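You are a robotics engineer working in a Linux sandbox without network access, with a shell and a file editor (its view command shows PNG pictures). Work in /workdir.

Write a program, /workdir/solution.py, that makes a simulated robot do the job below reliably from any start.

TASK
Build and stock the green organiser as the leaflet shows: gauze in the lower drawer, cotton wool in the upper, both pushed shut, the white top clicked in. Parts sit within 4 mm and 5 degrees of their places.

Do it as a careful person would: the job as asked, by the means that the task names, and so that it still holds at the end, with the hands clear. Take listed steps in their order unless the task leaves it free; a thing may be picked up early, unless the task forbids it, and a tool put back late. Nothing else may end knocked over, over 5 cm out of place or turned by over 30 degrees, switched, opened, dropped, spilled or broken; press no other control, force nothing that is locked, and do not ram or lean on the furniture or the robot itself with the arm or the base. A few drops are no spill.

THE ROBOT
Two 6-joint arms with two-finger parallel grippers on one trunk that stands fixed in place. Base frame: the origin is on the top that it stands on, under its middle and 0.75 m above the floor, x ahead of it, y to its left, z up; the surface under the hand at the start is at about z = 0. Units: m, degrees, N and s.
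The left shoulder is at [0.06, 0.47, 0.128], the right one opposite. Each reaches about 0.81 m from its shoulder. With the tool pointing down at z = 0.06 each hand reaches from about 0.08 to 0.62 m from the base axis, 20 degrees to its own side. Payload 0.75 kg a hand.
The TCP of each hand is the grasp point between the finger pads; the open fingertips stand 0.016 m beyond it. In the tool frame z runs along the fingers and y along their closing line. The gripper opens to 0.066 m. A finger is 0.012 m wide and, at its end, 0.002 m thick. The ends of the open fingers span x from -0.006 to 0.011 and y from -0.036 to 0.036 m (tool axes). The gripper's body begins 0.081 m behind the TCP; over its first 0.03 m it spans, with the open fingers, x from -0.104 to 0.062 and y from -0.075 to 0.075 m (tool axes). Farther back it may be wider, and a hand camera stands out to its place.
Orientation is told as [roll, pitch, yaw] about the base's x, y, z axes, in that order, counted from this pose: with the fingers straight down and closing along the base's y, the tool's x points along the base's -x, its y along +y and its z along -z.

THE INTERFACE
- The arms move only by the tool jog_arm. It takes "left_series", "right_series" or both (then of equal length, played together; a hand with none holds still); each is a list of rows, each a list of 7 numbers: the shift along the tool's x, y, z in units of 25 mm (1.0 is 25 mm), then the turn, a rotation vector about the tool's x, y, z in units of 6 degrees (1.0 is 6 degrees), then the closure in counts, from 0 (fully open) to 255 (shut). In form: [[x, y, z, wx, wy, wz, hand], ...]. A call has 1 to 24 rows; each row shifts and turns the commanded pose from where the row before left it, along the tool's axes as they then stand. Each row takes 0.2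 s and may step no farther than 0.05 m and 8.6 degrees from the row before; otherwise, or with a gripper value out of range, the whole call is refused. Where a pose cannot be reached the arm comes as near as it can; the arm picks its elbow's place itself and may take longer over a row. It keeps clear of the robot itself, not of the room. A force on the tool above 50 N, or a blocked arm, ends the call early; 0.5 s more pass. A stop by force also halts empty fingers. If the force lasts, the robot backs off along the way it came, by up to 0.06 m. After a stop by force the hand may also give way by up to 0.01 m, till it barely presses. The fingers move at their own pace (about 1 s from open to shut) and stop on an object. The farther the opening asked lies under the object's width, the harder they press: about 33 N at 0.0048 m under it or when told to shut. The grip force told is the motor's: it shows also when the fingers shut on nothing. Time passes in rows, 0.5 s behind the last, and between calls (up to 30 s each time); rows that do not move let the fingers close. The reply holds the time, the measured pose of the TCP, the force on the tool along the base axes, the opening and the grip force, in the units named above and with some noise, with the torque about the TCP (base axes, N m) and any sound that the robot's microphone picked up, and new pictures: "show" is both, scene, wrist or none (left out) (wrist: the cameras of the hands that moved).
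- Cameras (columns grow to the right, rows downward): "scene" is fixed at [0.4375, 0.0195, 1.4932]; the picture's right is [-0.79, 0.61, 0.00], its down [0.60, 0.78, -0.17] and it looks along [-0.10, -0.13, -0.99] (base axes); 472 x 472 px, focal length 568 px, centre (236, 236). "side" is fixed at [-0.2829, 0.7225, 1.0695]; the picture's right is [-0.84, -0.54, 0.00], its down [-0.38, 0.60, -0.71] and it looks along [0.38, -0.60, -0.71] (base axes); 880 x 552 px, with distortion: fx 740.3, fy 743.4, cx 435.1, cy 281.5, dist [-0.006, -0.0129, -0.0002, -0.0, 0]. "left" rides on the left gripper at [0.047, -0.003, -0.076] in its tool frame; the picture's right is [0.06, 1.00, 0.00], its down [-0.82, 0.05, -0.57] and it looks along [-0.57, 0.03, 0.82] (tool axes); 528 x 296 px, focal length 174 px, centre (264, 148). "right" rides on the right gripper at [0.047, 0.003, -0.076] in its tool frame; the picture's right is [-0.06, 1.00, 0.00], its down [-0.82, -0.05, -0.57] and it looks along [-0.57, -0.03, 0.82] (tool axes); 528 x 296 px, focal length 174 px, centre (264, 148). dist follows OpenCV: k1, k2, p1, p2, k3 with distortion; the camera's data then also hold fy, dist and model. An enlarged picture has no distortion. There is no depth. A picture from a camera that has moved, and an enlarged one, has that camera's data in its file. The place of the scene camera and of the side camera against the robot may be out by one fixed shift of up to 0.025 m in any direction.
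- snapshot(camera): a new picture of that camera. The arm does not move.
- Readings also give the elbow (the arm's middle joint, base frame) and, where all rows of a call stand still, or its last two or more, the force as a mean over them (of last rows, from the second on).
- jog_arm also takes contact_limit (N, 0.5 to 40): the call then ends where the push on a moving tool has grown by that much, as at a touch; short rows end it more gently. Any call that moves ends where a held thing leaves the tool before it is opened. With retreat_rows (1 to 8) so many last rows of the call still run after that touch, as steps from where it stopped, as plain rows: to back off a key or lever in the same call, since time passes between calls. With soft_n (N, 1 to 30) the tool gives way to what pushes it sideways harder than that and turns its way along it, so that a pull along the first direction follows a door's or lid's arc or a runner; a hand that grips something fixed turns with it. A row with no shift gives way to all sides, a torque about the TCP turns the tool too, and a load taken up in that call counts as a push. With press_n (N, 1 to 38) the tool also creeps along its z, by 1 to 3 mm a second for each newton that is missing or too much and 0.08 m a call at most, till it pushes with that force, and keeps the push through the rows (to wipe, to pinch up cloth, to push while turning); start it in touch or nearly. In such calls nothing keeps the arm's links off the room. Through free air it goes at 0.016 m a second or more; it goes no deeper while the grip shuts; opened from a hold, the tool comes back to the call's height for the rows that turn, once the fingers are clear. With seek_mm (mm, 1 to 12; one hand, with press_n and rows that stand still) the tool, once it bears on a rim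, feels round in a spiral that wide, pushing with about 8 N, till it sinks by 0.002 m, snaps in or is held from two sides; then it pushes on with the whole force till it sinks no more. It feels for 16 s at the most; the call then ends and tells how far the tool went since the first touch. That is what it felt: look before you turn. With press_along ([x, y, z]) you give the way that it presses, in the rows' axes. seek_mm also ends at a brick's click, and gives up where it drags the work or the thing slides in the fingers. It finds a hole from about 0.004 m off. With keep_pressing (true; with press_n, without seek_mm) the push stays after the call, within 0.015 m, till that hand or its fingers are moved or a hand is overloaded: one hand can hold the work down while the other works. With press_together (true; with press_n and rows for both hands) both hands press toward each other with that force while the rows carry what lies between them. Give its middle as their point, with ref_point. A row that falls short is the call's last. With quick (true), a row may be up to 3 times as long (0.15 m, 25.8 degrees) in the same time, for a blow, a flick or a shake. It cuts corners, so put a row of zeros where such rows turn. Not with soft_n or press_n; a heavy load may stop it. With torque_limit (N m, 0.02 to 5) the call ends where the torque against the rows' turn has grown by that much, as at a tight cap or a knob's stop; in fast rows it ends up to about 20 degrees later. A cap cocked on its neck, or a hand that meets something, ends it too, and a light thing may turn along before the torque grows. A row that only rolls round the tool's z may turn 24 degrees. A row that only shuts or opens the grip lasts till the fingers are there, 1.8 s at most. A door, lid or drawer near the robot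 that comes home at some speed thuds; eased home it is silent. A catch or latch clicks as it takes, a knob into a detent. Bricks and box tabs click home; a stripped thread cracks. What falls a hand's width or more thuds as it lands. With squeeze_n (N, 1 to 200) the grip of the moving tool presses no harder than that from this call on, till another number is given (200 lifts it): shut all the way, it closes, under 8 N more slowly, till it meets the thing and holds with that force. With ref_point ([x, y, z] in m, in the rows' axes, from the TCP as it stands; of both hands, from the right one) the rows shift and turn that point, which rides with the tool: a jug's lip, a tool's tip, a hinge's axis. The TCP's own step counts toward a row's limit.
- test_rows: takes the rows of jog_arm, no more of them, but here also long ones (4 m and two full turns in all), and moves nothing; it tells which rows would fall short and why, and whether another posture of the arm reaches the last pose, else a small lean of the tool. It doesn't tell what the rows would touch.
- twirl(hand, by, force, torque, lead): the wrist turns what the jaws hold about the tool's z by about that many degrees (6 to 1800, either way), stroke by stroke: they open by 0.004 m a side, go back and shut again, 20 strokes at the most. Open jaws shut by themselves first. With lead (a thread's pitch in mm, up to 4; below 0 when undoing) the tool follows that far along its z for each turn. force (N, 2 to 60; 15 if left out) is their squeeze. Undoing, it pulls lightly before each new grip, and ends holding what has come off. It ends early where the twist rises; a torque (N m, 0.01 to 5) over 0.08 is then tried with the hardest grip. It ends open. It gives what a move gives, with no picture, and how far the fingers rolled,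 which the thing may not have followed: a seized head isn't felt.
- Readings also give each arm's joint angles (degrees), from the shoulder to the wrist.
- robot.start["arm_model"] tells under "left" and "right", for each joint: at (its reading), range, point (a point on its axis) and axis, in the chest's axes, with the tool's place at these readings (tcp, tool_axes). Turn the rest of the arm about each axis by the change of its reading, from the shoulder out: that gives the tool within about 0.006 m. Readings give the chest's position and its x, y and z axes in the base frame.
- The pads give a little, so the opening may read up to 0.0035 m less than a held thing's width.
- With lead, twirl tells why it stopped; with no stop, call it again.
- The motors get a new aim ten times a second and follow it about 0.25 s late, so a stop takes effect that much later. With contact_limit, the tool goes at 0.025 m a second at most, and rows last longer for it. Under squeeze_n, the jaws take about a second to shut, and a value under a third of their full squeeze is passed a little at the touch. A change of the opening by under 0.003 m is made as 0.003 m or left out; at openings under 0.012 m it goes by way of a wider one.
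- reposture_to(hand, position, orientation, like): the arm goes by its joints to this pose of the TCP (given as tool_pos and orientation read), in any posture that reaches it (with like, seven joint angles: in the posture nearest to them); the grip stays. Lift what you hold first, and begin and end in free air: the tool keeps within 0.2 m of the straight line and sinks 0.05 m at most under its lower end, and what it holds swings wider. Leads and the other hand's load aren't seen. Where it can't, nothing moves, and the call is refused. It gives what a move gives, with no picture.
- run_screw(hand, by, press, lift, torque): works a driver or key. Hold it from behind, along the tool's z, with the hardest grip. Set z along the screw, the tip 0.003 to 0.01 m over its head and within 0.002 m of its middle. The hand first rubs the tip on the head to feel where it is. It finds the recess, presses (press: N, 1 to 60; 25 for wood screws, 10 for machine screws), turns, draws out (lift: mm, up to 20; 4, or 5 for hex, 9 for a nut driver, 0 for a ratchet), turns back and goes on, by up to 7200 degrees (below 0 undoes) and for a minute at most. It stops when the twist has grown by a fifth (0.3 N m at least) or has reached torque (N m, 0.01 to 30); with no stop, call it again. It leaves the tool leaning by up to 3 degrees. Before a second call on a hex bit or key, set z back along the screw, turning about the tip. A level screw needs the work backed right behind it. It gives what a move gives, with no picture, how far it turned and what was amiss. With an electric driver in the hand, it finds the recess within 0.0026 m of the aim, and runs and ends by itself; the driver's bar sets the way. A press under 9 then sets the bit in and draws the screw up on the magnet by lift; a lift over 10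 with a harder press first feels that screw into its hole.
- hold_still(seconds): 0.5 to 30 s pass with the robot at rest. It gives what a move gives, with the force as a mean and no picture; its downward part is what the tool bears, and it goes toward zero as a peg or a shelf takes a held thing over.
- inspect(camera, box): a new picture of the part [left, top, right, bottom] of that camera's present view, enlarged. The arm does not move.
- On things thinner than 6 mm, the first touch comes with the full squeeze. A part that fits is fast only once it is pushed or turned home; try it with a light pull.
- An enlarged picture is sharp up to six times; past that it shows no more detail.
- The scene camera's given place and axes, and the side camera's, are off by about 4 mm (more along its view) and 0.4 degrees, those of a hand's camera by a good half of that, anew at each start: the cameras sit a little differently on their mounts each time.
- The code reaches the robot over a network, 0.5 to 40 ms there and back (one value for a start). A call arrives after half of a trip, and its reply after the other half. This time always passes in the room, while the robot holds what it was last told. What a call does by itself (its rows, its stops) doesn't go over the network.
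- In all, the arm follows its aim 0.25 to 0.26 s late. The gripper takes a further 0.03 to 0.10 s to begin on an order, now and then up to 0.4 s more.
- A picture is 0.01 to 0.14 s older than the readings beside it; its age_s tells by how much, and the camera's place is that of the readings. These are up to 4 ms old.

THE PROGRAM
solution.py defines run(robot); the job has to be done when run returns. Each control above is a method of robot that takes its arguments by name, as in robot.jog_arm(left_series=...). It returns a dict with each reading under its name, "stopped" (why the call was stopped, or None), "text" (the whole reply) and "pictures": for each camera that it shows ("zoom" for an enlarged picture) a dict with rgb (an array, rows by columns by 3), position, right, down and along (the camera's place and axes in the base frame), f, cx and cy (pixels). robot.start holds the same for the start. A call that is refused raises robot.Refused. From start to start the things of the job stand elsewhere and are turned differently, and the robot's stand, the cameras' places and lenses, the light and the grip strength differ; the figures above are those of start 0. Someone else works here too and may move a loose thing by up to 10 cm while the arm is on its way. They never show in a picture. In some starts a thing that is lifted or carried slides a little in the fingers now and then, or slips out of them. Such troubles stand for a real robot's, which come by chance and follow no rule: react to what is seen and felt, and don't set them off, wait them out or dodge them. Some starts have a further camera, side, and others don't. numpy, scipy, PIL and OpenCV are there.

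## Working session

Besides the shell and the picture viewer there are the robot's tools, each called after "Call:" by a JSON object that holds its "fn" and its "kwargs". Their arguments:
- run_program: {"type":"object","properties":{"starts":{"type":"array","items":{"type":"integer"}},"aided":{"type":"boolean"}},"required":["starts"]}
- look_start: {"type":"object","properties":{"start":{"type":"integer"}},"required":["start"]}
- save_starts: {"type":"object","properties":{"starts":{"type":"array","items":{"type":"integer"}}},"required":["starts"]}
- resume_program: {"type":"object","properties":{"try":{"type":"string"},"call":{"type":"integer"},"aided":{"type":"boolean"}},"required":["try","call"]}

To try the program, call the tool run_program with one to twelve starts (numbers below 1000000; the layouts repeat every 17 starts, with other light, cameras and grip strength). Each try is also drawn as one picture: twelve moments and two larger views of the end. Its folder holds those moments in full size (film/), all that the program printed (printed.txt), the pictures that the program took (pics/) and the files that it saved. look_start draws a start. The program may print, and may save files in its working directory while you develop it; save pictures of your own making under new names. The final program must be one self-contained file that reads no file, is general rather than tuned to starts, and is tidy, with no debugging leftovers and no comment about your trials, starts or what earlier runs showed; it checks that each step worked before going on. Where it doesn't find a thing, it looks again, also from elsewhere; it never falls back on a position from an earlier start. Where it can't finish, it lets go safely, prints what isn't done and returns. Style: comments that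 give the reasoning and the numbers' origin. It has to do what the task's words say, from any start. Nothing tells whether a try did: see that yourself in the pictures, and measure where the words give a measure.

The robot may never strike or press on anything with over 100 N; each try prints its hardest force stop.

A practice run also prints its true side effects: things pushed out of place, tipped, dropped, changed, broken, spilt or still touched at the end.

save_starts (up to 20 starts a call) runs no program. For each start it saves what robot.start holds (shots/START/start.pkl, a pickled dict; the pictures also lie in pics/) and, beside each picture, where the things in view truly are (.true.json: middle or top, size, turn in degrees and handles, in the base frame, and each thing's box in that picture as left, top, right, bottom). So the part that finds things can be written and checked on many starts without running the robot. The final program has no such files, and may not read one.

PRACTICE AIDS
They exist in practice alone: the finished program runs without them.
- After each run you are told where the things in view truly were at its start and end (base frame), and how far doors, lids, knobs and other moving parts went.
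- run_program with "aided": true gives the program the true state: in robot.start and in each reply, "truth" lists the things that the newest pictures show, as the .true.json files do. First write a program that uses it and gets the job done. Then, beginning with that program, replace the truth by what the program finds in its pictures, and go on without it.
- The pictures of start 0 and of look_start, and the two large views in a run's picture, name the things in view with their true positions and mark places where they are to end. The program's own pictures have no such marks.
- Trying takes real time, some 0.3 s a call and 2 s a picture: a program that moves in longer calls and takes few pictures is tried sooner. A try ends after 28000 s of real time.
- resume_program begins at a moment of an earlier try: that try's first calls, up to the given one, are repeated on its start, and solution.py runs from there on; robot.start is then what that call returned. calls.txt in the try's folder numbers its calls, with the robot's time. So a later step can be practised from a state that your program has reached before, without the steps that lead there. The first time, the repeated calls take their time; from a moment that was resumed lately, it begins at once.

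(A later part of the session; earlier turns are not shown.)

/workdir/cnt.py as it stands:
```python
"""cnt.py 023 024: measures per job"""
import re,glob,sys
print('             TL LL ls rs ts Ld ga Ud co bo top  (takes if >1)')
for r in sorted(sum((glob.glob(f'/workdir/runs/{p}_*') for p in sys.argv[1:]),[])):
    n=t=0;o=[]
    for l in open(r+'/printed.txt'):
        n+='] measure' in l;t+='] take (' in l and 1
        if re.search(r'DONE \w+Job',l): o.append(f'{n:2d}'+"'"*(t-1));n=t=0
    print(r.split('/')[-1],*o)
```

Call:
{"fn": "run_program", "kwargs": {"starts": [108,114,116,121,136,137,141,143,144,145], "aided": true}}

```text
start 108: the program ran to its end; ended at 1170 s after 717 calls; force stops 0; side effects: none; picture: runs/026_start108/film.png
truly, at the start (base frame, m): green organiser shell middle [0.402, -0.008, 0.047], turned -85.0 degrees; tall long divider middle [0.39, -0.319, 0.037], turned -91.0 degrees; low long divider middle [0.329, -0.318, 0.025], turned -91.0 degrees; tall short divider middle [0.268, -0.39, 0.034], turned -91.0 degrees; low short divider middle [0.27, -0.24, 0.023], turned -91.0 degrees; low short divider middle [0.269, -0.314, 0.023], turned -91.0 degrees; surgical spirit bottle middle [0.526, -0.091, 0.052], turned 155.0 degrees; green drawer middle [0.226, 0.316, 0.022], turned -85.0 degrees; green drawer middle [0.324, 0.201, 0.022], turned -90.0 degrees; gauze pack middle [0.231, 0.047, 0.002], turned 5.0 degrees; folded cotton wool middle [0.449, 0.307, 0.014], turned -3.0 degrees; organiser top middle [0.488, -0.375, 0.009], turned 171.0 degrees; binder clip middle [0.327, -0.444, 0.389], turned -5.0 degrees; binder clip jaw middle [0.326, -0.451, 0.396], turned to -0.0 degrees (shut 0.0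, open 40.0); drawer board middle [0.311, 0.263, -0.004], turned -85.0 degrees; glue stick middle [0.315, -0.528, 0.433], turned -175.0 degrees
truly, at the end (base frame, m): green organiser shell middle [0.403, -0.008, 0.047], turned -84.0 degrees; tall long divider middle [0.429, -0.055, 0.031], turned 96.0 degrees; low long divider middle [0.383, -0.059, 0.019], turned 96.0 degrees; tall short divider middle [0.46, -0.051, 0.028], turned 7.0 degrees; low short divider middle [0.352, -0.036, 0.017], turned 7.0 degrees; low short divider middle [0.358, -0.089, 0.017], turned -173.0 degrees; surgical spirit bottle middle [0.466, -0.091, 0.055], turned 171.0 degrees; green drawer middle [0.386, 0.074, 0.065], turned -84.0 degrees; green drawer middle [0.386, 0.074, 0.016], turned -83.0 degrees; gauze pack middle [0.395, 0.074, 0.008], turned 96.0 degrees; folded cotton wool middle [0.393, 0.073, 0.06], turned -84.0 degrees; organiser top middle [0.394, 0.074, 0.103], turned -84.0 degrees; upper organiser drawer middle [0.673, 0.269, 0.058], slid to 0.0 (shut 0.0, open 0.129); clear tape middle [0.293, 0.419, 0.0]; lower organiser drawer middle [0.672, 0.269, 0.008], slid to 0.0015 (shut 0.0, open 0.129); white plastic pouch middle [0.288, 0.486, -0.002]
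truly, parts that move: binder clip jaw turns from 0 (shut) to 40 (open) degrees: -0 at the start, -0 to -0 on the way, -0 at the end; upper organiser drawer slides from 0 (shut) to 129 (open) mm: 0 at the start, 0 to 0 on the way, 0 at the end; lower organiser drawer slides from 0 (shut) to 129 (open) mm: 1.5 at the start, 1.5 to 1.5 on the way, 1.5 at the end

start 114: the program ran to its end; ended at 1624 s after 899 calls; force stops 0; side effects: none; picture: runs/026_start114/film.png
truly, at the start (base frame, m): green organiser shell middle [0.408, -0.106, 0.049], turned -104.0 degrees; tall long divider middle [0.346, -0.375, 0.04], turned -97.0 degrees; low long divider middle [0.292, -0.368, 0.029], turned -97.0 degrees; tall short divider middle [0.228, -0.428, 0.037], turned -97.0 degrees; low short divider middle [0.245, -0.292, 0.027], turned -97.0 degrees; low short divider middle [0.237, -0.36, 0.027], turned -97.0 degrees; surgical spirit bottle middle [0.196, -0.024, 0.054], turned -29.0 degrees; green drawer middle [0.282, 0.255, 0.027], turned -94.0 degrees; green drawer middle [0.171, 0.136, 0.026], turned 79.0 degrees; gauze pack middle [0.525, 0.095, 0.016], turned 127.0 degrees; folded cotton wool middle [0.529, 0.26, 0.019], turned 60.0 degrees; organiser top middle [0.054, -0.22, 0.006], turned 174.0 degrees; drawer board middle [0.355, 0.185, 0.002], turned -94.0 degrees; divider board middle [0.351, -0.376, 0.009], turned -97.0 degrees; organiser leaflet middle [0.651, -0.283, 0.132], turned -93.0 degrees; clear tape middle [0.351, 0.349, 0.007]
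truly, at the end (base frame, m): green organiser shell middle [0.371, -0.127, 0.049], turned -105.0 degrees; tall long divider middle [0.377, -0.176, 0.034], turned -105.0 degrees; low long divider middle [0.336, -0.164, 0.023], turned -105.0 degrees; tall short divider middle [0.405, -0.183, 0.031], turned -16.0 degrees; low short divider middle [0.317, -0.134, 0.021], turned -15.0 degrees; low short divider middle [0.304, -0.182, 0.021], turned -14.0 degrees; surgical spirit bottle middle [0.396, -0.219, 0.057], turned 140.0 degrees; green drawer middle [0.382, -0.053, 0.066], turned -105.0 degrees; green drawer middle [0.382, -0.052, 0.021], turned -104.0 degrees; gauze pack middle [0.389, -0.054, 0.014], turned -105.0 degrees; folded cotton wool middle [0.391, -0.054, 0.061], turned 74.0 degrees; organiser top middle [0.39, -0.054, 0.101], turned -105.0 degrees; clear tape middle [0.351, 0.349, 0.007]; drawer board middle [0.355, 0.185, 0.002], turned -94.0 degrees; white plastic pouch middle [0.355, 0.416, 0.004]
truly, parts that move: upper organiser drawer slides from 0 (shut) to 124 (open) mm: -0 at the start, -0 to -0 on the way, -0 at the end; lower organiser drawer slides from 0 (shut) to 124 (open) mm: 1.4 at the start, 1.4 to 1.4 on the way, 1.4 at the end

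start 116: the program ran to its end; ended at 1138 s after 678 calls; force stops 0; side effects: none; picture: runs/026_start116/film.png
truly, at the start (base frame, m): green organiser shell middle [0.381, -0.144, 0.053], turned -92.0 degrees; tall long divider middle [0.336, -0.455, 0.043], turned -103.0 degrees; low long divider middle [0.281, -0.442, 0.032], turned -103.0 degrees; tall short divider middle [0.208, -0.496, 0.04], turned -103.0 degrees; low short divider middle [0.242, -0.358, 0.03], turned -103.0 degrees; low short divider middle [0.226, -0.427, 0.03], turned -103.0 degrees; surgical spirit bottle middle [0.224, -0.243, 0.058], turned 149.0 degrees; green drawer middle [0.314, 0.217, 0.03], turned -92.0 degrees; green drawer middle [0.187, 0.062, 0.028], turned -54.0 degrees; gauze pack middle [0.541, 0.093, 0.02], turned 134.0 degrees; folded cotton wool middle [0.522, 0.219, 0.022], turned 89.0 degrees; organiser top middle [0.425, -0.45, 0.017], turned -30.0 degrees; binder clip middle [0.276, -0.567, 0.399], turned -12.0 degrees; binder clip jaw middle [0.274, -0.574, 0.407], turned to -0.0 degrees (shut 0.0, open 40.0); white plastic pouch middle [0.355, 0.361, 0.006]; muscle gel tube middle [0.333, -0.651, 0.451], turned 178.0 degrees
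truly, at the end (base frame, m): green organiser shell middle [0.385, -0.142, 0.053], turned -92.0 degrees; tall long divider middle [0.403, -0.189, 0.037], turned 88.0 degrees; low long divider middle [0.359, -0.188, 0.026], turned 88.0 degrees; tall short divider middle [0.432, -0.191, 0.035], turned 177.0 degrees; low short divider middle [0.333, -0.161, 0.024], turned -2.0 degrees; low short divider middle [0.331, -0.213, 0.024], turned -3.0 degrees; surgical spirit bottle middle [0.432, -0.231, 0.061], turned 158.0 degrees; green drawer middle [0.381, -0.065, 0.07], turned -92.0 degrees; green drawer middle [0.381, -0.064, 0.023], turned -92.0 degrees; gauze pack middle [0.387, -0.064, 0.016], turned -93.0 degrees; folded cotton wool middle [0.391, -0.065, 0.065], turned 87.0 degrees; organiser top middle [0.389, -0.064, 0.106], turned 87.0 degrees; white plastic pouch middle [0.355, 0.361, 0.006]; clear tape middle [0.352, 0.294, 0.009]; drawer board middle [0.388, 0.152, 0.005], turned -92.0 degrees
truly, parts that move: binder clip jaw turns from 0 (shut) to 40 (open) degrees: -0 at the start, -0 to -0 on the way, -0 at the end; upper organiser drawer slides from 0 (shut) to 127 (open) mm: 0 at the start, 0 to 0 on the way, 0 at the end; lower organiser drawer slides from 0 (shut) to 127 (open) mm: 1.5 at the start, 1.5 to 1.5 on the way, 1.5 at the end

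start 121: the program ran to its end; ended at 1297 s after 740 calls; force stops 0; side effects: none; picture: runs/026_start121/film.png
truly, at the start (base frame, m): green organiser shell middle [0.427, -0.088, 0.049], turned -81.0 degrees; tall long divider middle [0.416, -0.374, 0.04], turned -75.0 degrees; low long divider middle [0.363, -0.388, 0.028], turned -75.0 degrees; tall short divider middle [0.326, -0.468, 0.037], turned -75.0 degrees; low short divider middle [0.291, -0.334, 0.027], turned -75.0 degrees; low short divider middle [0.309, -0.401, 0.027], turned -75.0 degrees; surgical spirit bottle middle [0.526, -0.541, 0.015], turned 16.0 degrees; green drawer middle [0.239, 0.235, 0.027], turned 58.0 degrees; green drawer middle [0.194, -0.029, 0.018], turned 69.0 degrees; gauze pack middle [0.522, 0.142, 0.018], turned 58.0 degrees; folded cotton wool middle [0.43, 0.263, 0.02], turned 44.0 degrees; organiser top middle [0.072, -0.267, 0.006], turned -15.0 degrees; binder clip middle [0.33, -0.493, 0.395], turned -7.0 degrees; binder clip jaw middle [0.33, -0.5, 0.403], turned to -0.0 degrees (shut 0.0, open 40.0); white plastic pouch middle [0.336, 0.438, 0.004]; glue stick middle [0.314, -0.576, 0.434], turned -177.0 degrees
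truly, at the end (base frame, m): green organiser shell middle [0.438, -0.087, 0.049], turned -82.0 degrees; tall long divider middle [0.463, -0.129, 0.034], turned 98.0 degrees; low long divider middle [0.421, -0.135, 0.023], turned 98.0 degrees; tall short divider middle [0.491, -0.126, 0.031], turned 7.0 degrees; low short divider middle [0.391, -0.114, 0.021], turned -173.0 degrees; low short divider middle [0.398, -0.164, 0.021], turned 7.0 degrees; surgical spirit bottle middle [0.497, -0.163, 0.057], turned -171.0 degrees; green drawer middle [0.42, -0.013, 0.066], turned -82.0 degrees; green drawer middle [0.42, -0.013, 0.021], turned -82.0 degrees; gauze pack middle [0.426, -0.013, 0.014], turned 97.0 degrees; folded cotton wool middle [0.43, -0.011, 0.061], turned 98.0 degrees; organiser top middle [0.428, -0.012, 0.101], turned 98.0 degrees; white plastic pouch middle [0.336, 0.438, 0.004]; cotton wool middle [0.336, 0.441, 0.004], its own corners [[0.273, 0.504, 0.002], [0.278, 0.373, 0.002], [0.401, 0.378, 0.001], [0.395, 0.51, 0.002]], 100% lying open; clear tape middle [0.338, 0.371, 0.007]; drawer board middle [0.371, 0.216, 0.003], turned -89.0 degrees
truly, parts that move: binder clip jaw turns from 0 (shut) to 40 (open) degrees: -0 at the start, -0 to -0 on the way, -0 at the end; upper organiser drawer slides from 0 (shut) to 127 (open) mm: 0 at the start, 0 to 0 on the way, 0 at the end; lower organiser drawer slides from 0 (shut) to 127 (open) mm: 1.5 at the start, 1.5 to 1.5 on the way, 1.5 at the end

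start 136: the program ran to its end; ended at 1446 s after 804 calls; force stops 0; side effects: none; picture: runs/026_start136/film.png
truly, at the start (base frame, m): green organiser shell middle [0.368, -0.09, 0.051], turned -82.0 degrees; tall long divider middle [0.323, -0.381, 0.042], turned -86.0 degrees; low long divider middle [0.268, -0.384, 0.03], turned -86.0 degrees; tall short divider middle [0.217, -0.455, 0.039], turned -86.0 degrees; low short divider middle [0.208, -0.317, 0.029], turned -86.0 degrees; low short divider middle [0.213, -0.386, 0.029], turned -86.0 degrees; surgical spirit bottle middle [0.205, -0.079, 0.056], turned 8.0 degrees; green drawer middle [0.243, 0.243, 0.029], turned -90.0 degrees; green drawer middle [0.167, 0.086, 0.029], turned -158.0 degrees; gauze pack middle [0.463, 0.121, 0.019], turned -155.0 degrees; folded cotton wool middle [0.453, 0.277, 0.021], turned 165.0 degrees; organiser top middle [0.434, -0.492, 0.016], turned -6.0 degrees; divider board middle [0.328, -0.38, 0.01], turned -86.0 degrees; drawer board middle [0.316, 0.181, 0.004], turned -90.0 degrees; organiser leaflet middle [0.607, -0.296, 0.134], turned -92.0 degrees; binder clip middle [0.243, -0.538, 0.398], turned -9.0 degrees
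truly, at the end (base frame, m): green organiser shell middle [0.368, -0.09, 0.051], turned -82.0 degrees; tall long divider middle [0.393, -0.133, 0.036], turned -82.0 degrees; low long divider middle [0.351, -0.138, 0.025], turned -82.0 degrees; tall short divider middle [0.421, -0.129, 0.033], turned 8.0 degrees; low short divider middle [0.322, -0.117, 0.023], turned 7.0 degrees; low short divider middle [0.328, -0.166, 0.023], turned 7.0 degrees; surgical spirit bottle middle [0.426, -0.166, 0.059], turned 48.0 degrees; green drawer middle [0.351, -0.017, 0.068], turned -82.0 degrees; green drawer middle [0.35, -0.017, 0.023], turned -82.0 degrees; gauze pack middle [0.356, -0.014, 0.016], turned -83.0 degrees; folded cotton wool middle [0.357, -0.016, 0.063], turned 98.0 degrees; organiser top middle [0.358, -0.015, 0.104], turned 97.0 degrees; white plastic pouch middle [0.279, 0.393, 0.006]; clear tape middle [0.279, 0.326, 0.009]; divider board middle [0.328, -0.38, 0.01], turned -86.0 degrees; binder clip middle [0.243, -0.538, 0.398], turned -9.0 degrees
truly, parts that move: upper organiser drawer slides from 0 (shut) to 122 (open) mm: -0 at the start, -0 to -0 on the way, -0 at the end; lower organiser drawer slides from 0 (shut) to 122 (open) mm: 1.4 at the start, 1.4 to 1.4 on the way, 1.4 at the end; binder clip jaw turns from 0 (shut) to 40 (open) degrees: -0 at the start, -0 to -0 on the way, -0 at the end

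start 137: the program ran to its end; ended at 1305 s after 749 calls; force stops 0; side effects: none; picture: runs/026_start137/film.png
truly, at the start (base frame, m): green organiser shell middle [0.387, -0.067, 0.049], turned -89.0 degrees; tall long divider middle [0.326, -0.334, 0.04], turned -90.0 degrees; low long divider middle [0.271, -0.334, 0.029], turned -90.0 degrees; tall short divider middle [0.216, -0.402, 0.037], turned -90.0 degrees; low short divider middle [0.215, -0.264, 0.027], turned -90.0 degrees; low short divider middle [0.216, -0.333, 0.027], turned -90.0 degrees; surgical spirit bottle middle [0.277, -0.481, 0.055], turned 156.0 degrees; green drawer middle [0.268, 0.237, 0.027], turned -91.0 degrees; green drawer middle [0.2, 0.066, 0.025], turned 13.0 degrees; gauze pack middle [0.514, 0.144, 0.017], turned -59.0 degrees; folded cotton wool middle [0.446, 0.326, 0.017], turned 2.0 degrees; organiser top middle [0.434, -0.397, 0.015], turned -160.0 degrees; binder clip middle [0.277, -0.483, 0.396], turned -9.0 degrees; binder clip jaw middle [0.276, -0.49, 0.404], turned to -0.0 degrees (shut 0.0, open 40.0); divider board middle [0.331, -0.334, 0.009], turned -90.0 degrees; white plastic pouch middle [0.314, 0.447, 0.005]
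truly, at the end (base frame, m): green organiser shell middle [0.398, -0.069, 0.049], turned -91.0 degrees; tall long divider middle [0.416, -0.114, 0.035], turned -91.0 degrees; low long divider middle [0.373, -0.114, 0.024], turned -91.0 degrees; tall short divider middle [0.444, -0.115, 0.032], turned -2.0 degrees; low short divider middle [0.347, -0.088, 0.022], turned 178.0 degrees; low short divider middle [0.346, -0.138, 0.022], turned -2.0 degrees; surgical spirit bottle middle [0.445, -0.153, 0.057], turned -153.0 degrees; green drawer middle [0.392, 0.005, 0.067], turned -91.0 degrees; green drawer middle [0.391, 0.006, 0.021], turned -91.0 degrees; gauze pack middle [0.398, 0.008, 0.014], turned -91.0 degrees; folded cotton wool middle [0.398, 0.006, 0.062], turned -91.0 degrees; organiser top middle [0.4, 0.006, 0.101], turned -91.0 degrees; white plastic pouch middle [0.314, 0.447, 0.005]; drawer board middle [0.364, 0.2, 0.003], turned -91.0 degrees; upper organiser drawer middle [0.68, 0.195, 0.061], slid to -0.0 (shut 0.0, open 0.121); divider board middle [0.333, -0.334, 0.009], turned -90.0 degrees
truly, parts that move: binder clip jaw turns from 0 (shut) to 40 (open) degrees: -0 at the start, -0 to -0 on the way, -0 at the end; upper organiser drawer slides from 0 (shut) to 121 (open) mm: -0 at the start, -0 to -0 on the way, -0 at the end; lower organiser drawer slides from 0 (shut) to 121 (open) mm: 1.4 at the start, 1.4 to 1.4 on the way, 1.4 at the end

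start 141: the program ran to its end; ended at 1224 s after 702 calls; force stops 0; side effects: none; picture: runs/026_start141/film.png
truly, at the start (base frame, m): green organiser shell middle [0.432, -0.032, 0.043], turned -77.0 degrees; tall long divider middle [0.389, -0.321, 0.034], turned -77.0 degrees; low long divider middle [0.335, -0.334, 0.023], turned -77.0 degrees; tall short divider middle [0.295, -0.414, 0.031], turned -77.0 degrees; low short divider middle [0.263, -0.277, 0.021], turned -77.0 degrees; low short divider middle [0.279, -0.345, 0.021], turned -77.0 degrees; surgical spirit bottle middle [0.56, 0.076, 0.049], turned 80.0 degrees; green drawer middle [0.256, 0.239, 0.021], turned 49.0 degrees; green drawer middle [0.206, -0.031, 0.012], turned 30.0 degrees; gauze pack middle [0.456, 0.198, 0.011], turned 75.0 degrees; folded cotton wool middle [0.473, 0.375, 0.013], turned -156.0 degrees; organiser top middle [0.539, -0.392, 0.008], turned 16.0 degrees; divider board middle [0.394, -0.32, 0.002], turned -77.0 degrees; drawer board middle [0.39, 0.26, -0.004], turned -81.0 degrees; binder clip middle [0.353, -0.449, 0.389], turned -4.0 degrees; binder clip jaw middle [0.352, -0.456, 0.398], turned to -0.0 degrees (shut 0.0, open 40.0)
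truly, at the end (base frame, m): green organiser shell middle [0.441, -0.026, 0.043], turned -77.0 degrees; tall long divider middle [0.47, -0.067, 0.028], turned 103.0 degrees; low long divider middle [0.428, -0.077, 0.017], turned 103.0 degrees; tall short divider middle [0.498, -0.06, 0.025], turned 14.0 degrees; low short divider middle [0.396, -0.058, 0.015], turned -168.0 degrees; low short divider middle [0.407, -0.107, 0.015], turned 13.0 degrees; surgical spirit bottle middle [0.508, -0.096, 0.051], turned -111.0 degrees; green drawer middle [0.416, 0.047, 0.061], turned -77.0 degrees; green drawer middle [0.416, 0.046, 0.015], turned -77.0 degrees; gauze pack middle [0.422, 0.049, 0.008], turned 103.0 degrees; folded cotton wool middle [0.42, 0.05, 0.056], turned -77.0 degrees; organiser top middle [0.423, 0.049, 0.096], turned 103.0 degrees; drawer board middle [0.39, 0.26, -0.004], turned -81.0 degrees; clear tape middle [0.308, 0.415, 0.001]; white plastic pouch middle [0.302, 0.481, -0.002]; upper organiser drawer middle [0.69, 0.269, 0.058], slid to 0.0 (shut 0.0, open 0.128)
truly, parts that move: binder clip jaw turns from 0 (shut) to 40 (open) degrees: -0 at the start, -0 to -0 on the way, -0 at the end; upper organiser drawer slides from 0 (shut) to 128 (open) mm: 0 at the start, 0 to 0 on the way, 0 at the end; lower organiser drawer slides from 0 (shut) to 128 (open) mm: 1.5 at the start, 1.5 to 1.5 on the way, 1.5 at the end

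start 143: the program ran to its end; ended at 1331 s after 763 calls; force stops 0; side effects: none; picture: runs/026_start143/film.png
truly, at the start (base frame, m): green organiser shell middle [0.41, -0.037, 0.048], turned -95.0 degrees; tall long divider middle [0.362, -0.339, 0.039], turned -91.0 degrees; low long divider middle [0.306, -0.338, 0.027], turned -91.0 degrees; tall short divider middle [0.247, -0.407, 0.036], turned -91.0 degrees; low short divider middle [0.249, -0.265, 0.026], turned -91.0 degrees; low short divider middle [0.248, -0.335, 0.026], turned -91.0 degrees; surgical spirit bottle middle [0.129, -0.292, 0.054], turned -48.0 degrees; green drawer middle [0.327, 0.305, 0.025], turned -92.0 degrees; green drawer middle [0.268, 0.187, 0.025], turned -94.0 degrees; gauze pack middle [0.245, -0.025, 0.007], turned 21.0 degrees; folded cotton wool middle [0.52, 0.297, 0.016], turned 140.0 degrees; organiser top middle [0.464, -0.438, 0.013], turned -172.0 degrees; binder clip middle [0.28, -0.47, 0.394], turned -9.0 degrees; binder clip jaw middle [0.279, -0.478, 0.403], turned to -0.0 degrees (shut 0.0, open 40.0); muscle gel tube middle [0.34, -0.552, 0.441], turned -179.0 degrees; glue stick middle [0.26, -0.553, 0.433], turned -179.0 degrees
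truly, at the end (base frame, m): green organiser shell middle [0.41, -0.04, 0.048], turned -94.0 degrees; tall long divider middle [0.426, -0.088, 0.033], turned 86.0 degrees; low long divider middle [0.383, -0.084, 0.022], turned -94.0 degrees; tall short divider middle [0.456, -0.09, 0.03], turned -4.0 degrees; low short divider middle [0.357, -0.057, 0.02], turned -4.0 degrees; low short divider middle [0.355, -0.108, 0.02], turned 176.0 degrees; surgical spirit bottle middle [0.453, -0.129, 0.057], turned 85.0 degrees; green drawer middle [0.408, 0.037, 0.066], turned -94.0 degrees; green drawer middle [0.408, 0.039, 0.019], turned -94.0 degrees; gauze pack middle [0.414, 0.04, 0.012], turned -93.0 degrees; folded cotton wool middle [0.415, 0.039, 0.061], turned 86.0 degrees; organiser top middle [0.416, 0.038, 0.102], turned -94.0 degrees; white plastic pouch middle [0.318, 0.46, 0.002]; clear tape middle [0.318, 0.393, 0.005]; drawer board middle [0.346, 0.244, 0.0], turned -94.0 degrees
truly, parts that move: binder clip jaw turns from 0 (shut) to 40 (open) degrees: -0 at the start, -0 to -0 on the way, -0 at the end; upper organiser drawer slides from 0 (shut) to 123 (open) mm: 0 at the start, 0 to 0 on the way, 0 at the end; lower organiser drawer slides from 0 (shut) to 123 (open) mm: 1.4 at the start, 1.4 to 1.4 on the way, 1.4 at the end

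start 144: the program ran to its end; ended at 1208 s after 720 calls; force stops 0; side effects: none; picture: runs/026_start144/film.png
truly, at the start (base frame, m): green organiser shell middle [0.397, -0.074, 0.043], turned -90.0 degrees; tall long divider middle [0.324, -0.339, 0.034], turned -98.0 degrees; low long divider middle [0.268, -0.331, 0.024], turned -98.0 degrees; tall short divider middle [0.204, -0.389, 0.033], turned -98.0 degrees; low short divider middle [0.223, -0.253, 0.022], turned -98.0 degrees; low short divider middle [0.214, -0.321, 0.022], turned -98.0 degrees; surgical spirit bottle middle [0.373, -0.294, 0.057], turned 154.0 degrees; green drawer middle [0.263, 0.293, 0.02], turned 91.0 degrees; green drawer middle [0.153, 0.106, 0.018], turned -166.0 degrees; gauze pack middle [0.442, 0.167, 0.011], turned 92.0 degrees; folded cotton wool middle [0.514, 0.25, 0.013], turned -69.0 degrees; organiser top middle [0.413, -0.475, 0.007], turned -101.0 degrees; binder clip middle [0.279, -0.501, 0.39], turned -10.0 degrees; binder clip jaw middle [0.277, -0.508, 0.399], turned to -0.0 degrees (shut 0.0, open 40.0); drawer board middle [0.352, 0.202, -0.004], turned -95.0 degrees; muscle gel tube middle [0.338, -0.584, 0.434], turned 180.0 degrees
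truly, at the end (base frame, m): green organiser shell middle [0.397, -0.072, 0.043], turned -89.0 degrees; tall long divider middle [0.417, -0.117, 0.028], turned -89.0 degrees; low long divider middle [0.375, -0.117, 0.017], turned 91.0 degrees; tall short divider middle [0.445, -0.117, 0.025], turned 1.0 degrees; low short divider middle [0.348, -0.093, 0.015], turned 1.0 degrees; low short divider middle [0.349, -0.142, 0.015], turned 1.0 degrees; surgical spirit bottle middle [0.445, -0.155, 0.05], turned 175.0 degrees; green drawer middle [0.389, 0.002, 0.06], turned -89.0 degrees; green drawer middle [0.389, 0.004, 0.014], turned -89.0 degrees; gauze pack middle [0.394, 0.004, 0.008], turned 91.0 degrees; folded cotton wool middle [0.394, 0.003, 0.055], turned -89.0 degrees; organiser top middle [0.397, 0.004, 0.094], turned -89.0 degrees; clear tape middle [0.331, 0.362, 0.001]; white plastic pouch middle [0.332, 0.429, -0.002]; drawer board middle [0.352, 0.202, -0.004], turned -95.0 degrees; upper organiser drawer middle [0.694, 0.171, 0.055], slid to 0.0 (shut 0.0, open 0.123)
truly, parts that move: binder clip jaw turns from 0 (shut) to 40 (open) degrees: -0 at the start, -0 to -0 on the way, -0 at the end; upper organiser drawer slides from 0 (shut) to 123 (open) mm: 0 at the start, 0 to 0 on the way, 0 at the end; lower organiser drawer slides from 0 (shut) to 123 (open) mm: 1.4 at the start, 1.4 to 1.4 on the way, 1.4 at the end

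start 145: the program ran to its end; ended at 1164 s after 692 calls; force stops 0; side effects: none; picture: runs/026_start145/film.png
truly, at the start (base frame, m): green organiser shell middle [0.398, -0.109, 0.052], turned -99.0 degrees; tall long divider middle [0.325, -0.39, 0.043], turned -87.0 degrees; low long divider middle [0.269, -0.393, 0.031], turned -87.0 degrees; tall short divider middle [0.215, -0.466, 0.04], turned -87.0 degrees; low short divider middle [0.207, -0.324, 0.029], turned -87.0 degrees; low short divider middle [0.211, -0.395, 0.029], turned -87.0 degrees; surgical spirit bottle middle [0.59, 0.078, 0.058], turned 104.0 degrees; green drawer middle [0.346, 0.23, 0.029], turned -157.0 degrees; green drawer middle [0.153, -0.007, 0.02], turned 157.0 degrees; gauze pack middle [0.5, 0.16, 0.019], turned 76.0 degrees; folded cotton wool middle [0.547, 0.272, 0.021], turned -167.0 degrees; organiser top middle [0.417, -0.479, 0.017], turned -12.0 degrees; divider board middle [0.331, -0.39, 0.011], turned -87.0 degrees; organiser leaflet middle [0.653, -0.301, 0.133], turned -96.0 degrees; binder clip middle [0.257, -0.506, 0.397], turned -15.0 degrees; binder clip jaw middle [0.255, -0.513, 0.405], turned to -0.0 degrees (shut 0.0, open 40.0)
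truly, at the end (base frame, m): green organiser shell middle [0.396, -0.113, 0.052], turned -98.0 degrees; tall long divider middle [0.409, -0.161, 0.037], turned -98.0 degrees; low long divider middle [0.365, -0.156, 0.025], turned 82.0 degrees; tall short divider middle [0.437, -0.165, 0.034], turned -8.0 degrees; low short divider middle [0.342, -0.127, 0.024], turned 172.0 degrees; low short divider middle [0.335, -0.178, 0.024], turned -8.0 degrees; surgical spirit bottle middle [0.435, -0.206, 0.06], turned -27.0 degrees; green drawer middle [0.397, -0.034, 0.07], turned -98.0 degrees; green drawer middle [0.398, -0.033, 0.023], turned -98.0 degrees; gauze pack middle [0.403, -0.034, 0.016], turned 83.0 degrees; folded cotton wool middle [0.411, -0.035, 0.065], turned -97.0 degrees; organiser top middle [0.406, -0.035, 0.106], turned 82.0 degrees; binder clip middle [0.257, -0.506, 0.397], turned -15.0 degrees; clear tape middle [0.383, 0.349, 0.009]; binder clip jaw middle [0.255, -0.513, 0.405], turned to -0.0 degrees (shut 0.0, open 40.0); drawer board middle [0.391, 0.19, 0.004], turned -99.0 degrees
truly, parts that move: binder clip jaw turns from 0 (shut) to 40 (open) degrees: -0 at the start, -0 to -0 on the way, -0 at the end; upper organiser drawer slides from 0 (shut) to 129 (open) mm: 0 at the start, 0 to 0 on the way, 0 at the end; lower organiser drawer slides from 0 (shut) to 129 (open) mm: 1.5 at the start, 1.5 to 1.5 on the way, 1.5 at the end
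```

```bash
cd /workdir; ls runs/026_start108 | grep -v '^[fs][0-9]' ; ls runs/026_start108/film | head -40; cat final.py; cat ev.sh; python3 cnt.py 026
```

```text
calls.txt
film
film.png
moves.pkl
pics
printed.txt
replies.txt
solution.py
00_0s.png
01_51s.png
02_105s.png
03_135s.png
04_195s.png
05_278s.png
06_391s.png
07_545s.png
08_750s.png
09_878s.png
10_1030s.png
11_1170s.png
"""final.py run ... : true end state (aided runs) from the last truth in printed.txt / stdin text"""
#!/bin/bash
# events of runs (ALL=1: with DONE lines)
for r in "$@"; do echo "== $r"; grep . /workdir/runs/$r/printed.txt | grep -v '^ ' | grep -v '] fit \|adjust\|] measure\|__init__\|] hover\|roll_call \[\]\|clear_view\|] take\|] plan [A-Za-z]*Job\|] unpack\|examine .* True\|reach_for' | grep -v "${ALL:-do DONE [A-Za-z]*Job}" | sed 's/  */ /g; s/\[ /[/g; s/array//g; s/do DONE [A-Za-z]*Job//; s/ \[(.*//; s/ at \[.* z \[.*//' | uniq | cut -c1-${W:-130}; done
             TL LL ls rs ts Ld ga Ud co bo top  (takes if >1)
026_start108  7  5  6  5  4  8'''  3  8  3  5  6
026_start114  5  5  5  5  4 14'  3''  8  4 16''  6
026_start116  5  5  5  5  4  8  3'  7  4  5  6
026_start121  5 10  5  5  4  8  3  8  5  4''  7
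026_start136  5  6  5  5  4  8'  3  8  3 12''  7
026_start137  5  5  5  5  4  8  4 10  3  5  9
026_start141  7  5  5  5  4  8  4  8  3  5'  7
026_start143  6  5  6  5  4  8'  3  8  4  5  6'
026_start144  5  5  5  5  5  8  4 10  4  6  6
026_start145  5  5  5  5  4  8  4  8  3  4'  7
```

View /workdir/runs/026_start145/film.png

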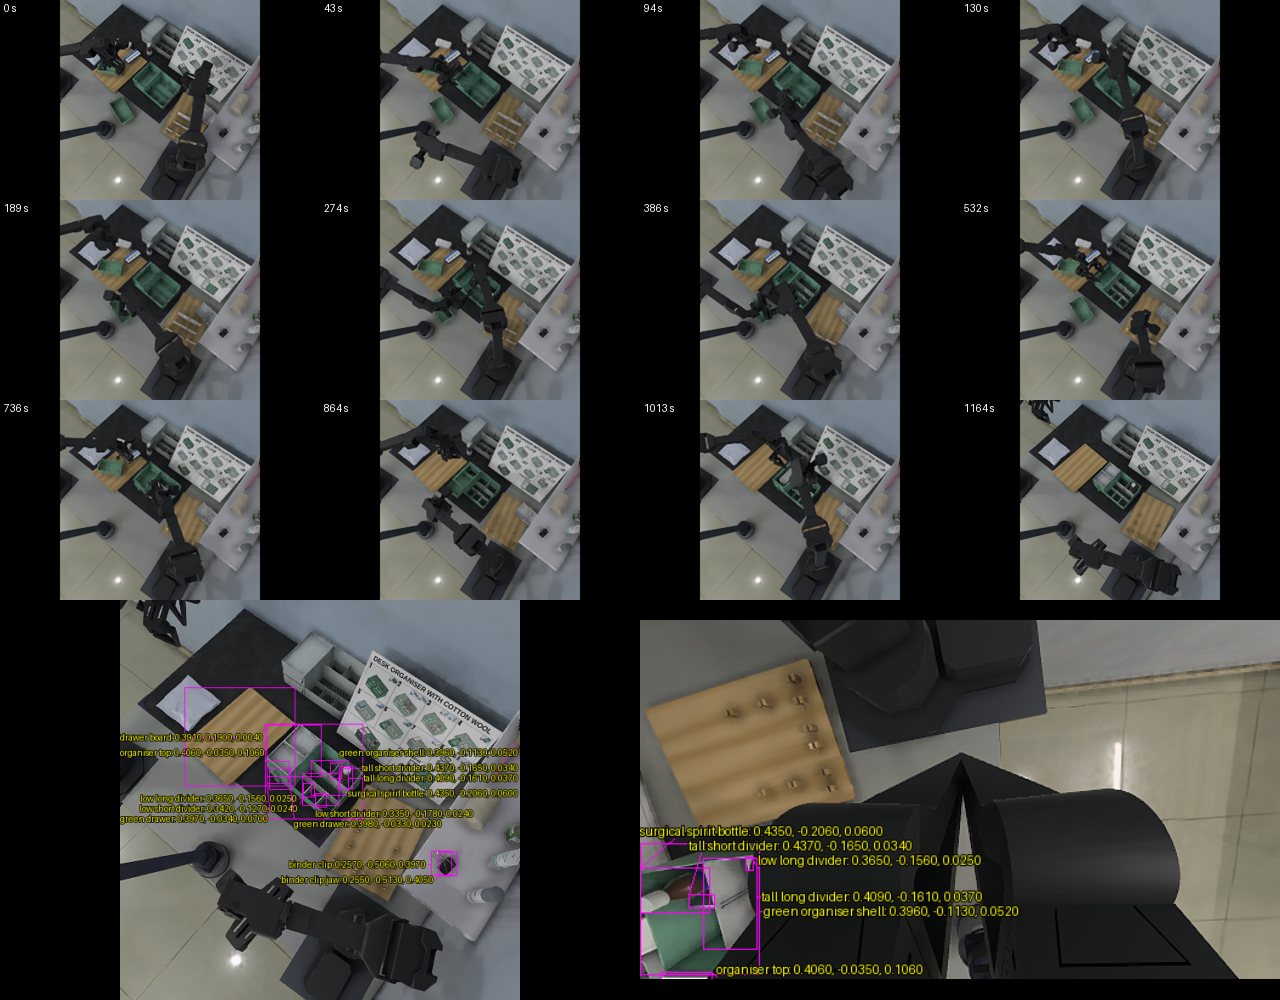

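```bash
cd /workdir && W=150 ./ev.sh $(ls runs | grep ^026)
```

```text
== 026_start108
[210s c47] get_bearings shell err [-4.07 -2.23 0.44 0.15 0.18 1.19] 1.109/1.108 room [4.44 -0.22 0.48]
[813s c330] plan SetAside upper drawer left cost [0.51]
[822s c332] plan SetAside upper drawer left cost [0.56]
[856s c349] do DONE SetAside upper drawer 43.1s
[861s c349] plan SetAside gauze right cost [2.4]
[870s c351] plan SetAside gauze right cost [3.26]
gauze: no arm can get there
[926s c379] plan SetAside gauze right cost [5.29]
[963s c399] do DONE SetAside gauze 102.6s
[1680s c708] SOUND heard: snap
The organiser is built and stocked.
[1696s c717] end
== 026_start114
[403s c95] get_bearings shell err [23.62 -51.77 -1.47 -0.23 0.1 1.75] 1.024/1.017 room [4.43 5.41 0.35]
[1067s c343] plan SetAside bottle right cost [0.0]
[1079s c345] plan SetAside bottle right cost [0.0]
[1115s c363] do DONE SetAside bottle 47.8s
lower drawer: the shell is not where it should be
gauze: no arm can get there
[1573s c512] plan SetAside gauze left cost [3.54]
[1593s c514] plan SetAside gauze left cost [3.91]
[1626s c531] do DONE SetAside gauze 53.2s
[2285s c890] SOUND heard: snap
The organiser is built and stocked.
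[2301s c899] end
== 026_start116
[234s c51] get_bearings shell err [-2.37 0.42 0.21 0.1 0.05 0.26] 1.060/1.054 room [2.99 -2.7 -0.21]
tall short divider: the tall short divider is not where it was
[1024s c393] plan SetAside gauze left cost [8.15]
[1035s c395] plan SetAside gauze left cost [8.15]
[1069s c412] do DONE SetAside gauze 45.3s
upper drawer: the upper drawer is not where it should be
[1696s c669] SOUND heard: snap
The organiser is built and stocked.
[1716s c678] end
== 026_start121
[188s c44] get_bearings shell err [1.89 4.91 1.72 0.17 -0.23 0.71] 1.015/1.021 room [4.02 0.24 -0.49]
[1434s c562] plan SetAside bottle right cost [12.1]
[1460s c564] plan SetAside bottle right cost [12.1]
[1518s c589] do DONE SetAside bottle 84.4s
[1616s c589] plan SetAside bottle right cost [3.0]
[1638s c593] examine bottle False at [15.63 -5.76 1.8 ] err 3.2s
[1678s c601] plan SetAside bottle right cost [1.5]
[1706s c620] do DONE SetAside bottle 90.4s
[1918s c732] SOUND heard: snap
The organiser is built and stocked.
[1933s c740] end
== 026_start136
[237s c56] get_bearings shell err [-0.45 -1.91 -0.1 0.17 -0.18 -0.53] 1.027/1.021 room [-7.72 5.35 -0.67]
[1002s c348] plan SetAside bottle right cost [0.02]
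[1016s c350] plan SetAside bottle right cost [0.02]
[1056s c369] do DONE SetAside bottle 53.6s
top: the top is not where it was
[1989s c794] SOUND heard: snap
The organiser is built and stocked.
[2013s c804] end
== 026_start137
[240s c50] get_bearings shell err [3.12 -0.13 -1.89 -0.19 0.1 -0.37] 1.023/1.017 room [-3.99 6.35 -0.78]
top: the top is not where it was
[1806s c739] SOUND heard: snap
The organiser is built and stocked.
[1829s c749] end
== 026_start141
[222s c47] get_bearings shell err [2.12 -2.08 0.49 -0.11 0.13 -0.78] 1.032/1.038 room [-5.91 0.76 -0.36]
lower drawer: the lower drawer is not where it was
[973s c329] examine lower drawer False at [20.38 -2.99 1.09] err 11.0s
[1505s c554] plan SetAside bottle left cost [0.51]
[1510s c556] plan SetAside bottle left cost [0.51]
[1538s c574] do DONE SetAside bottle 33.3s
[1827s c694] SOUND heard: snap
The organiser is built and stocked.
[1848s c702] end
== 026_start143
[228s c49] get_bearings shell err [-2.57 -2.16 1.01 0.3 0.39 -0.23] 1.054/1.046 room [-6.68 -3.23 0.24]
[876s c330] plan SetAside gauze right cost [0.9]
[885s c332] plan SetAside gauze right cost [0.9]
gauze: the gauze is not where it was
[904s c342] examine gauze False at [24.29 -2.12 0.77] err 3.1s
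[924s c349] plan SetAside gauze right cost [2.12]
[949s c363] do DONE SetAside gauze 73.8s
[1488s c634] STOPPED stopped in row 6 (right hand): the held thing left the tool; the commanded pose is now the measured one
top: the right arm was stopped in row 6 (right hand): the held thing left the tool; the commanded pose is now the measured one
[1508s c642] examine top False at [46.27 -43.71 1.32] err 15.8s
top: the top is not where it was
[1668s c667] plan SetAside top right cost [4.45]
[1696s c669] plan SetAside top right cost [6.21]
[1741s c689] do DONE SetAside top 72.9s
[1882s c755] SOUND heard: snap
The organiser is built and stocked.
[1901s c763] end
== 026_start144
[225s c52] get_bearings shell err [-4.66 5.64 -1.15 0.03 -0.13 0. ] 1.025/1.017 room [8.81 -4.41 0.97]
left short divider: the left short divider is not where it was
right short divider: the right short divider is not where it was
upper drawer: the upper drawer is not where it should be
[1763s c710] SOUND heard: snap
The organiser is built and stocked.
[1786s c720] end
== 026_start145
[236s c52] get_bearings shell err [-4.12 4.37 0.8 0.02 0.25 0.69] 1.060/1.054 room [5.22 -2.24 -0.19]
low long divider: the low long divider is not where it was
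[1368s c550] plan SetAside bottle left cost [0.91]
[1372s c552] plan SetAside bottle left cost [0.91]
[1398s c570] do DONE SetAside bottle 30.1s
[1697s c683] SOUND heard: snap
The organiser is built and stocked.
[1715s c692] end
```

```bash
cd /workdir && cat sec.sh job.sh; W=190 ./sec.sh 026_start114 364 512 | grep -v 'fit.*shell.*match 0.[6-9]' | head -90
```

```text
#!/bin/bash
# sec.sh run firstcall lastcall [keep fits]
awk -v a=$2 -v b=$3 '{if (match($0,/ c[0-9]+\]/)) c=substr($0,RSTART+2,RLENGTH-3)+0; if (c>=a && c<=b && length($0)) print}' /workdir/runs/$1/printed.txt | grep -v "${4:-] fit }\|roll_call \[\]\|clear_view" | sed 's/  */ /g; s/\[ /[/g; s/ cam \[[^]]*\]//; s/ sd \[[^]]*\]//; s/array//g; s/ tilt 0 z \[[^]]*\]//; s/ [0-9]\.[0-9]s$//' | cut -c1-${W:-170}
#!/bin/bash
# job.sh run 'pattern of plan line' : measures of that job
awk "/plan $2/{p=1} p; /DONE [A-Za-z]*Job/{p=0}" /workdir/runs/$1/printed.txt | grep -v "${3:-] fit}\|roll_call \[\]\|__init__" | sed 's/  */ /g; s/\[ /[/g; s/ cam \[[^]]*\]//; s/ z \[[0-9., -]*\] shell.*//; s/ sd .*//; s/ at \[.* z / z /; s/ x \[.*//; s/^\[[0-9]*s //; s/measure //' | cut -c1-130
[1144s c377] take ('width', 0.0017, 24.9) 22.3s
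[1166s c384] __init__ [119.57 -163.26 178.62] 10.7s
[1168s c386] measure [-76.64 -165.39 114.69 -0.16 0.24 -0.31] ERR [0.52 -3.22 -2.62] yaw 0.7 tilt 1 z [0.116, 0.159] shell [0.355, -0.119, 0.049] -102.0
[1185s c391] measure [-77.68 -162.21 28.9 -0.31 0.59 0.19] ERR [-1.14 -1.1 -0.42] yaw 0.2 tilt 1 z [0.027, 0.07] shell [0.355, -0.119, 0.049] -102.0 13.6s
[1189s c396] measure [-75.15 -153.48 6.29 -0.06 0.53 0.31] ERR [-0.8 -0.9 -0.59] yaw 0.3 tilt 1 z [0.005, 0.046] shell [0.355, -0.119, 0.049] -102.0
lower drawer: the shell is not where it should be
[1310s c413] examine shell True at [36.2 -11.6 5.17] err [-45. -11. -1.] 11.6s
[1334s c418] __init__ [56.15 -340.93 142.6 ] 16.6s
[1337s c420] measure [-75.23 -163.59 116.52 0.04 -0.08 -0.44] ERR [-0.82 -0.01 -0.76] yaw -0.4 tilt 15 z [0.097, 0.178] shell [0.364, -0.122, 0.049] -104.0
[1350s c425] measure [-73.45 -158.75 29.45 15.37 0.32 0.25] ERR [0.25 -0.36 -0.23] yaw 0.3 tilt 15 z [0.005, 0.087] shell [0.364, -0.122, 0.049] -104.0 10.0s
[1362s c430] measure [-73.77 -151.87 7.61 0.48 -0.03 0.17] ERR [-0.47 0.19 -1.3 ] yaw 0.2 shell [0.364, -0.122, 0.049] -104.0
[1379s c440] measure [-70.7 -146.44 2.8 0. -0.21 0.13] ERR [-3.91 4.04 -1.17] yaw -0.9 shell [0.371, -0.124, 0.049] -106.0
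[1387s c445] measure [-71.09 -165.49 3.64 -0.89 0.27 2.23] ERR [-2.28 0.93 -1.23] yaw 0.2 tilt 1 z [0.001, 0.044] shell [0.371, -0.124, 0.049] -106.0
[1396s c450] measure [-72.96 -153.46 7.81 -0.07 -0.13 0.08] ERR [-2.21 1.14 -1.03] yaw 0.1 shell [0.371, -0.124, 0.049] -106.0
[1412s c457] measure [-75.13 -142.1 2.45 -0.07 0.14 0.15] ERR [-1.03 1.23 -0.52] yaw 0.1 shell [0.372, -0.125, 0.049] -106.0 12.8s
[1429s c462] measure [-74.85 -124.01 2.78 -0.45 0.31 0.22] ERR [-1.75 1.89 -1.15] yaw 0.2 shell [0.372, -0.125, 0.049] -106.0 14.3s
[1454s c469] measure [-73.74 -102.74 1.96 1.37 0.14 0.32] ERR [-1.33 -0.05 -0.18] yaw 0.3 tilt 2 z [-0.002, 0.042] shell [0.372, -0.125, 0.049] -106.0 19.4s
[1480s c478] __init__ [-256.43 -119.36 213.72]
[1491s c482] measure [-73.18 -102.67 1.68 1.49 0.07 0.22] ERR [-0.79 -0.02 -0.48] yaw 0.2 tilt 2 z [-0.002, 0.042] shell [0.372, -0.125, 0.049] -106.0 11.1s
[1492s c483] reach_for right cost [0.56] z [0.51 -0.29 -0.81] width 0.0 37.9s
[1511s c489] measure [-73.77 -1.76 2.67 -0.23 -0.12 0.23] ERR [0.42 -0.65 -0.28] yaw -0.8 shell [0.372, -0.125, 0.049] -106.0 11.3s
[1511s c489] do DONE DrawerJob lower drawer [0.94 0.64 0.92] 459.0s
[1521s c491] plan StockJob gauze left cost [7.54] at [-1.57 -5.47 23.38] z [0.1 0.34 -0.93] x [0.04 -0.94 -0.34] end [-74.35 -1.3 81. ]
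[1538s c504] take ('width', 0.0501, 5.6) 16.5s
gauze: no arm can get there
[1549s c512] examine gauze True at [52.16 10.31 1.51] err [-3. 8. -4.]
[1573s c512] plan SetAside gauze left cost [3.54] at [-0. -10.28 20.68] z [0. 0.64 -0.77] x [-0. -0.77 -0.64] end [-51.91 -188.23 -0.25]
```

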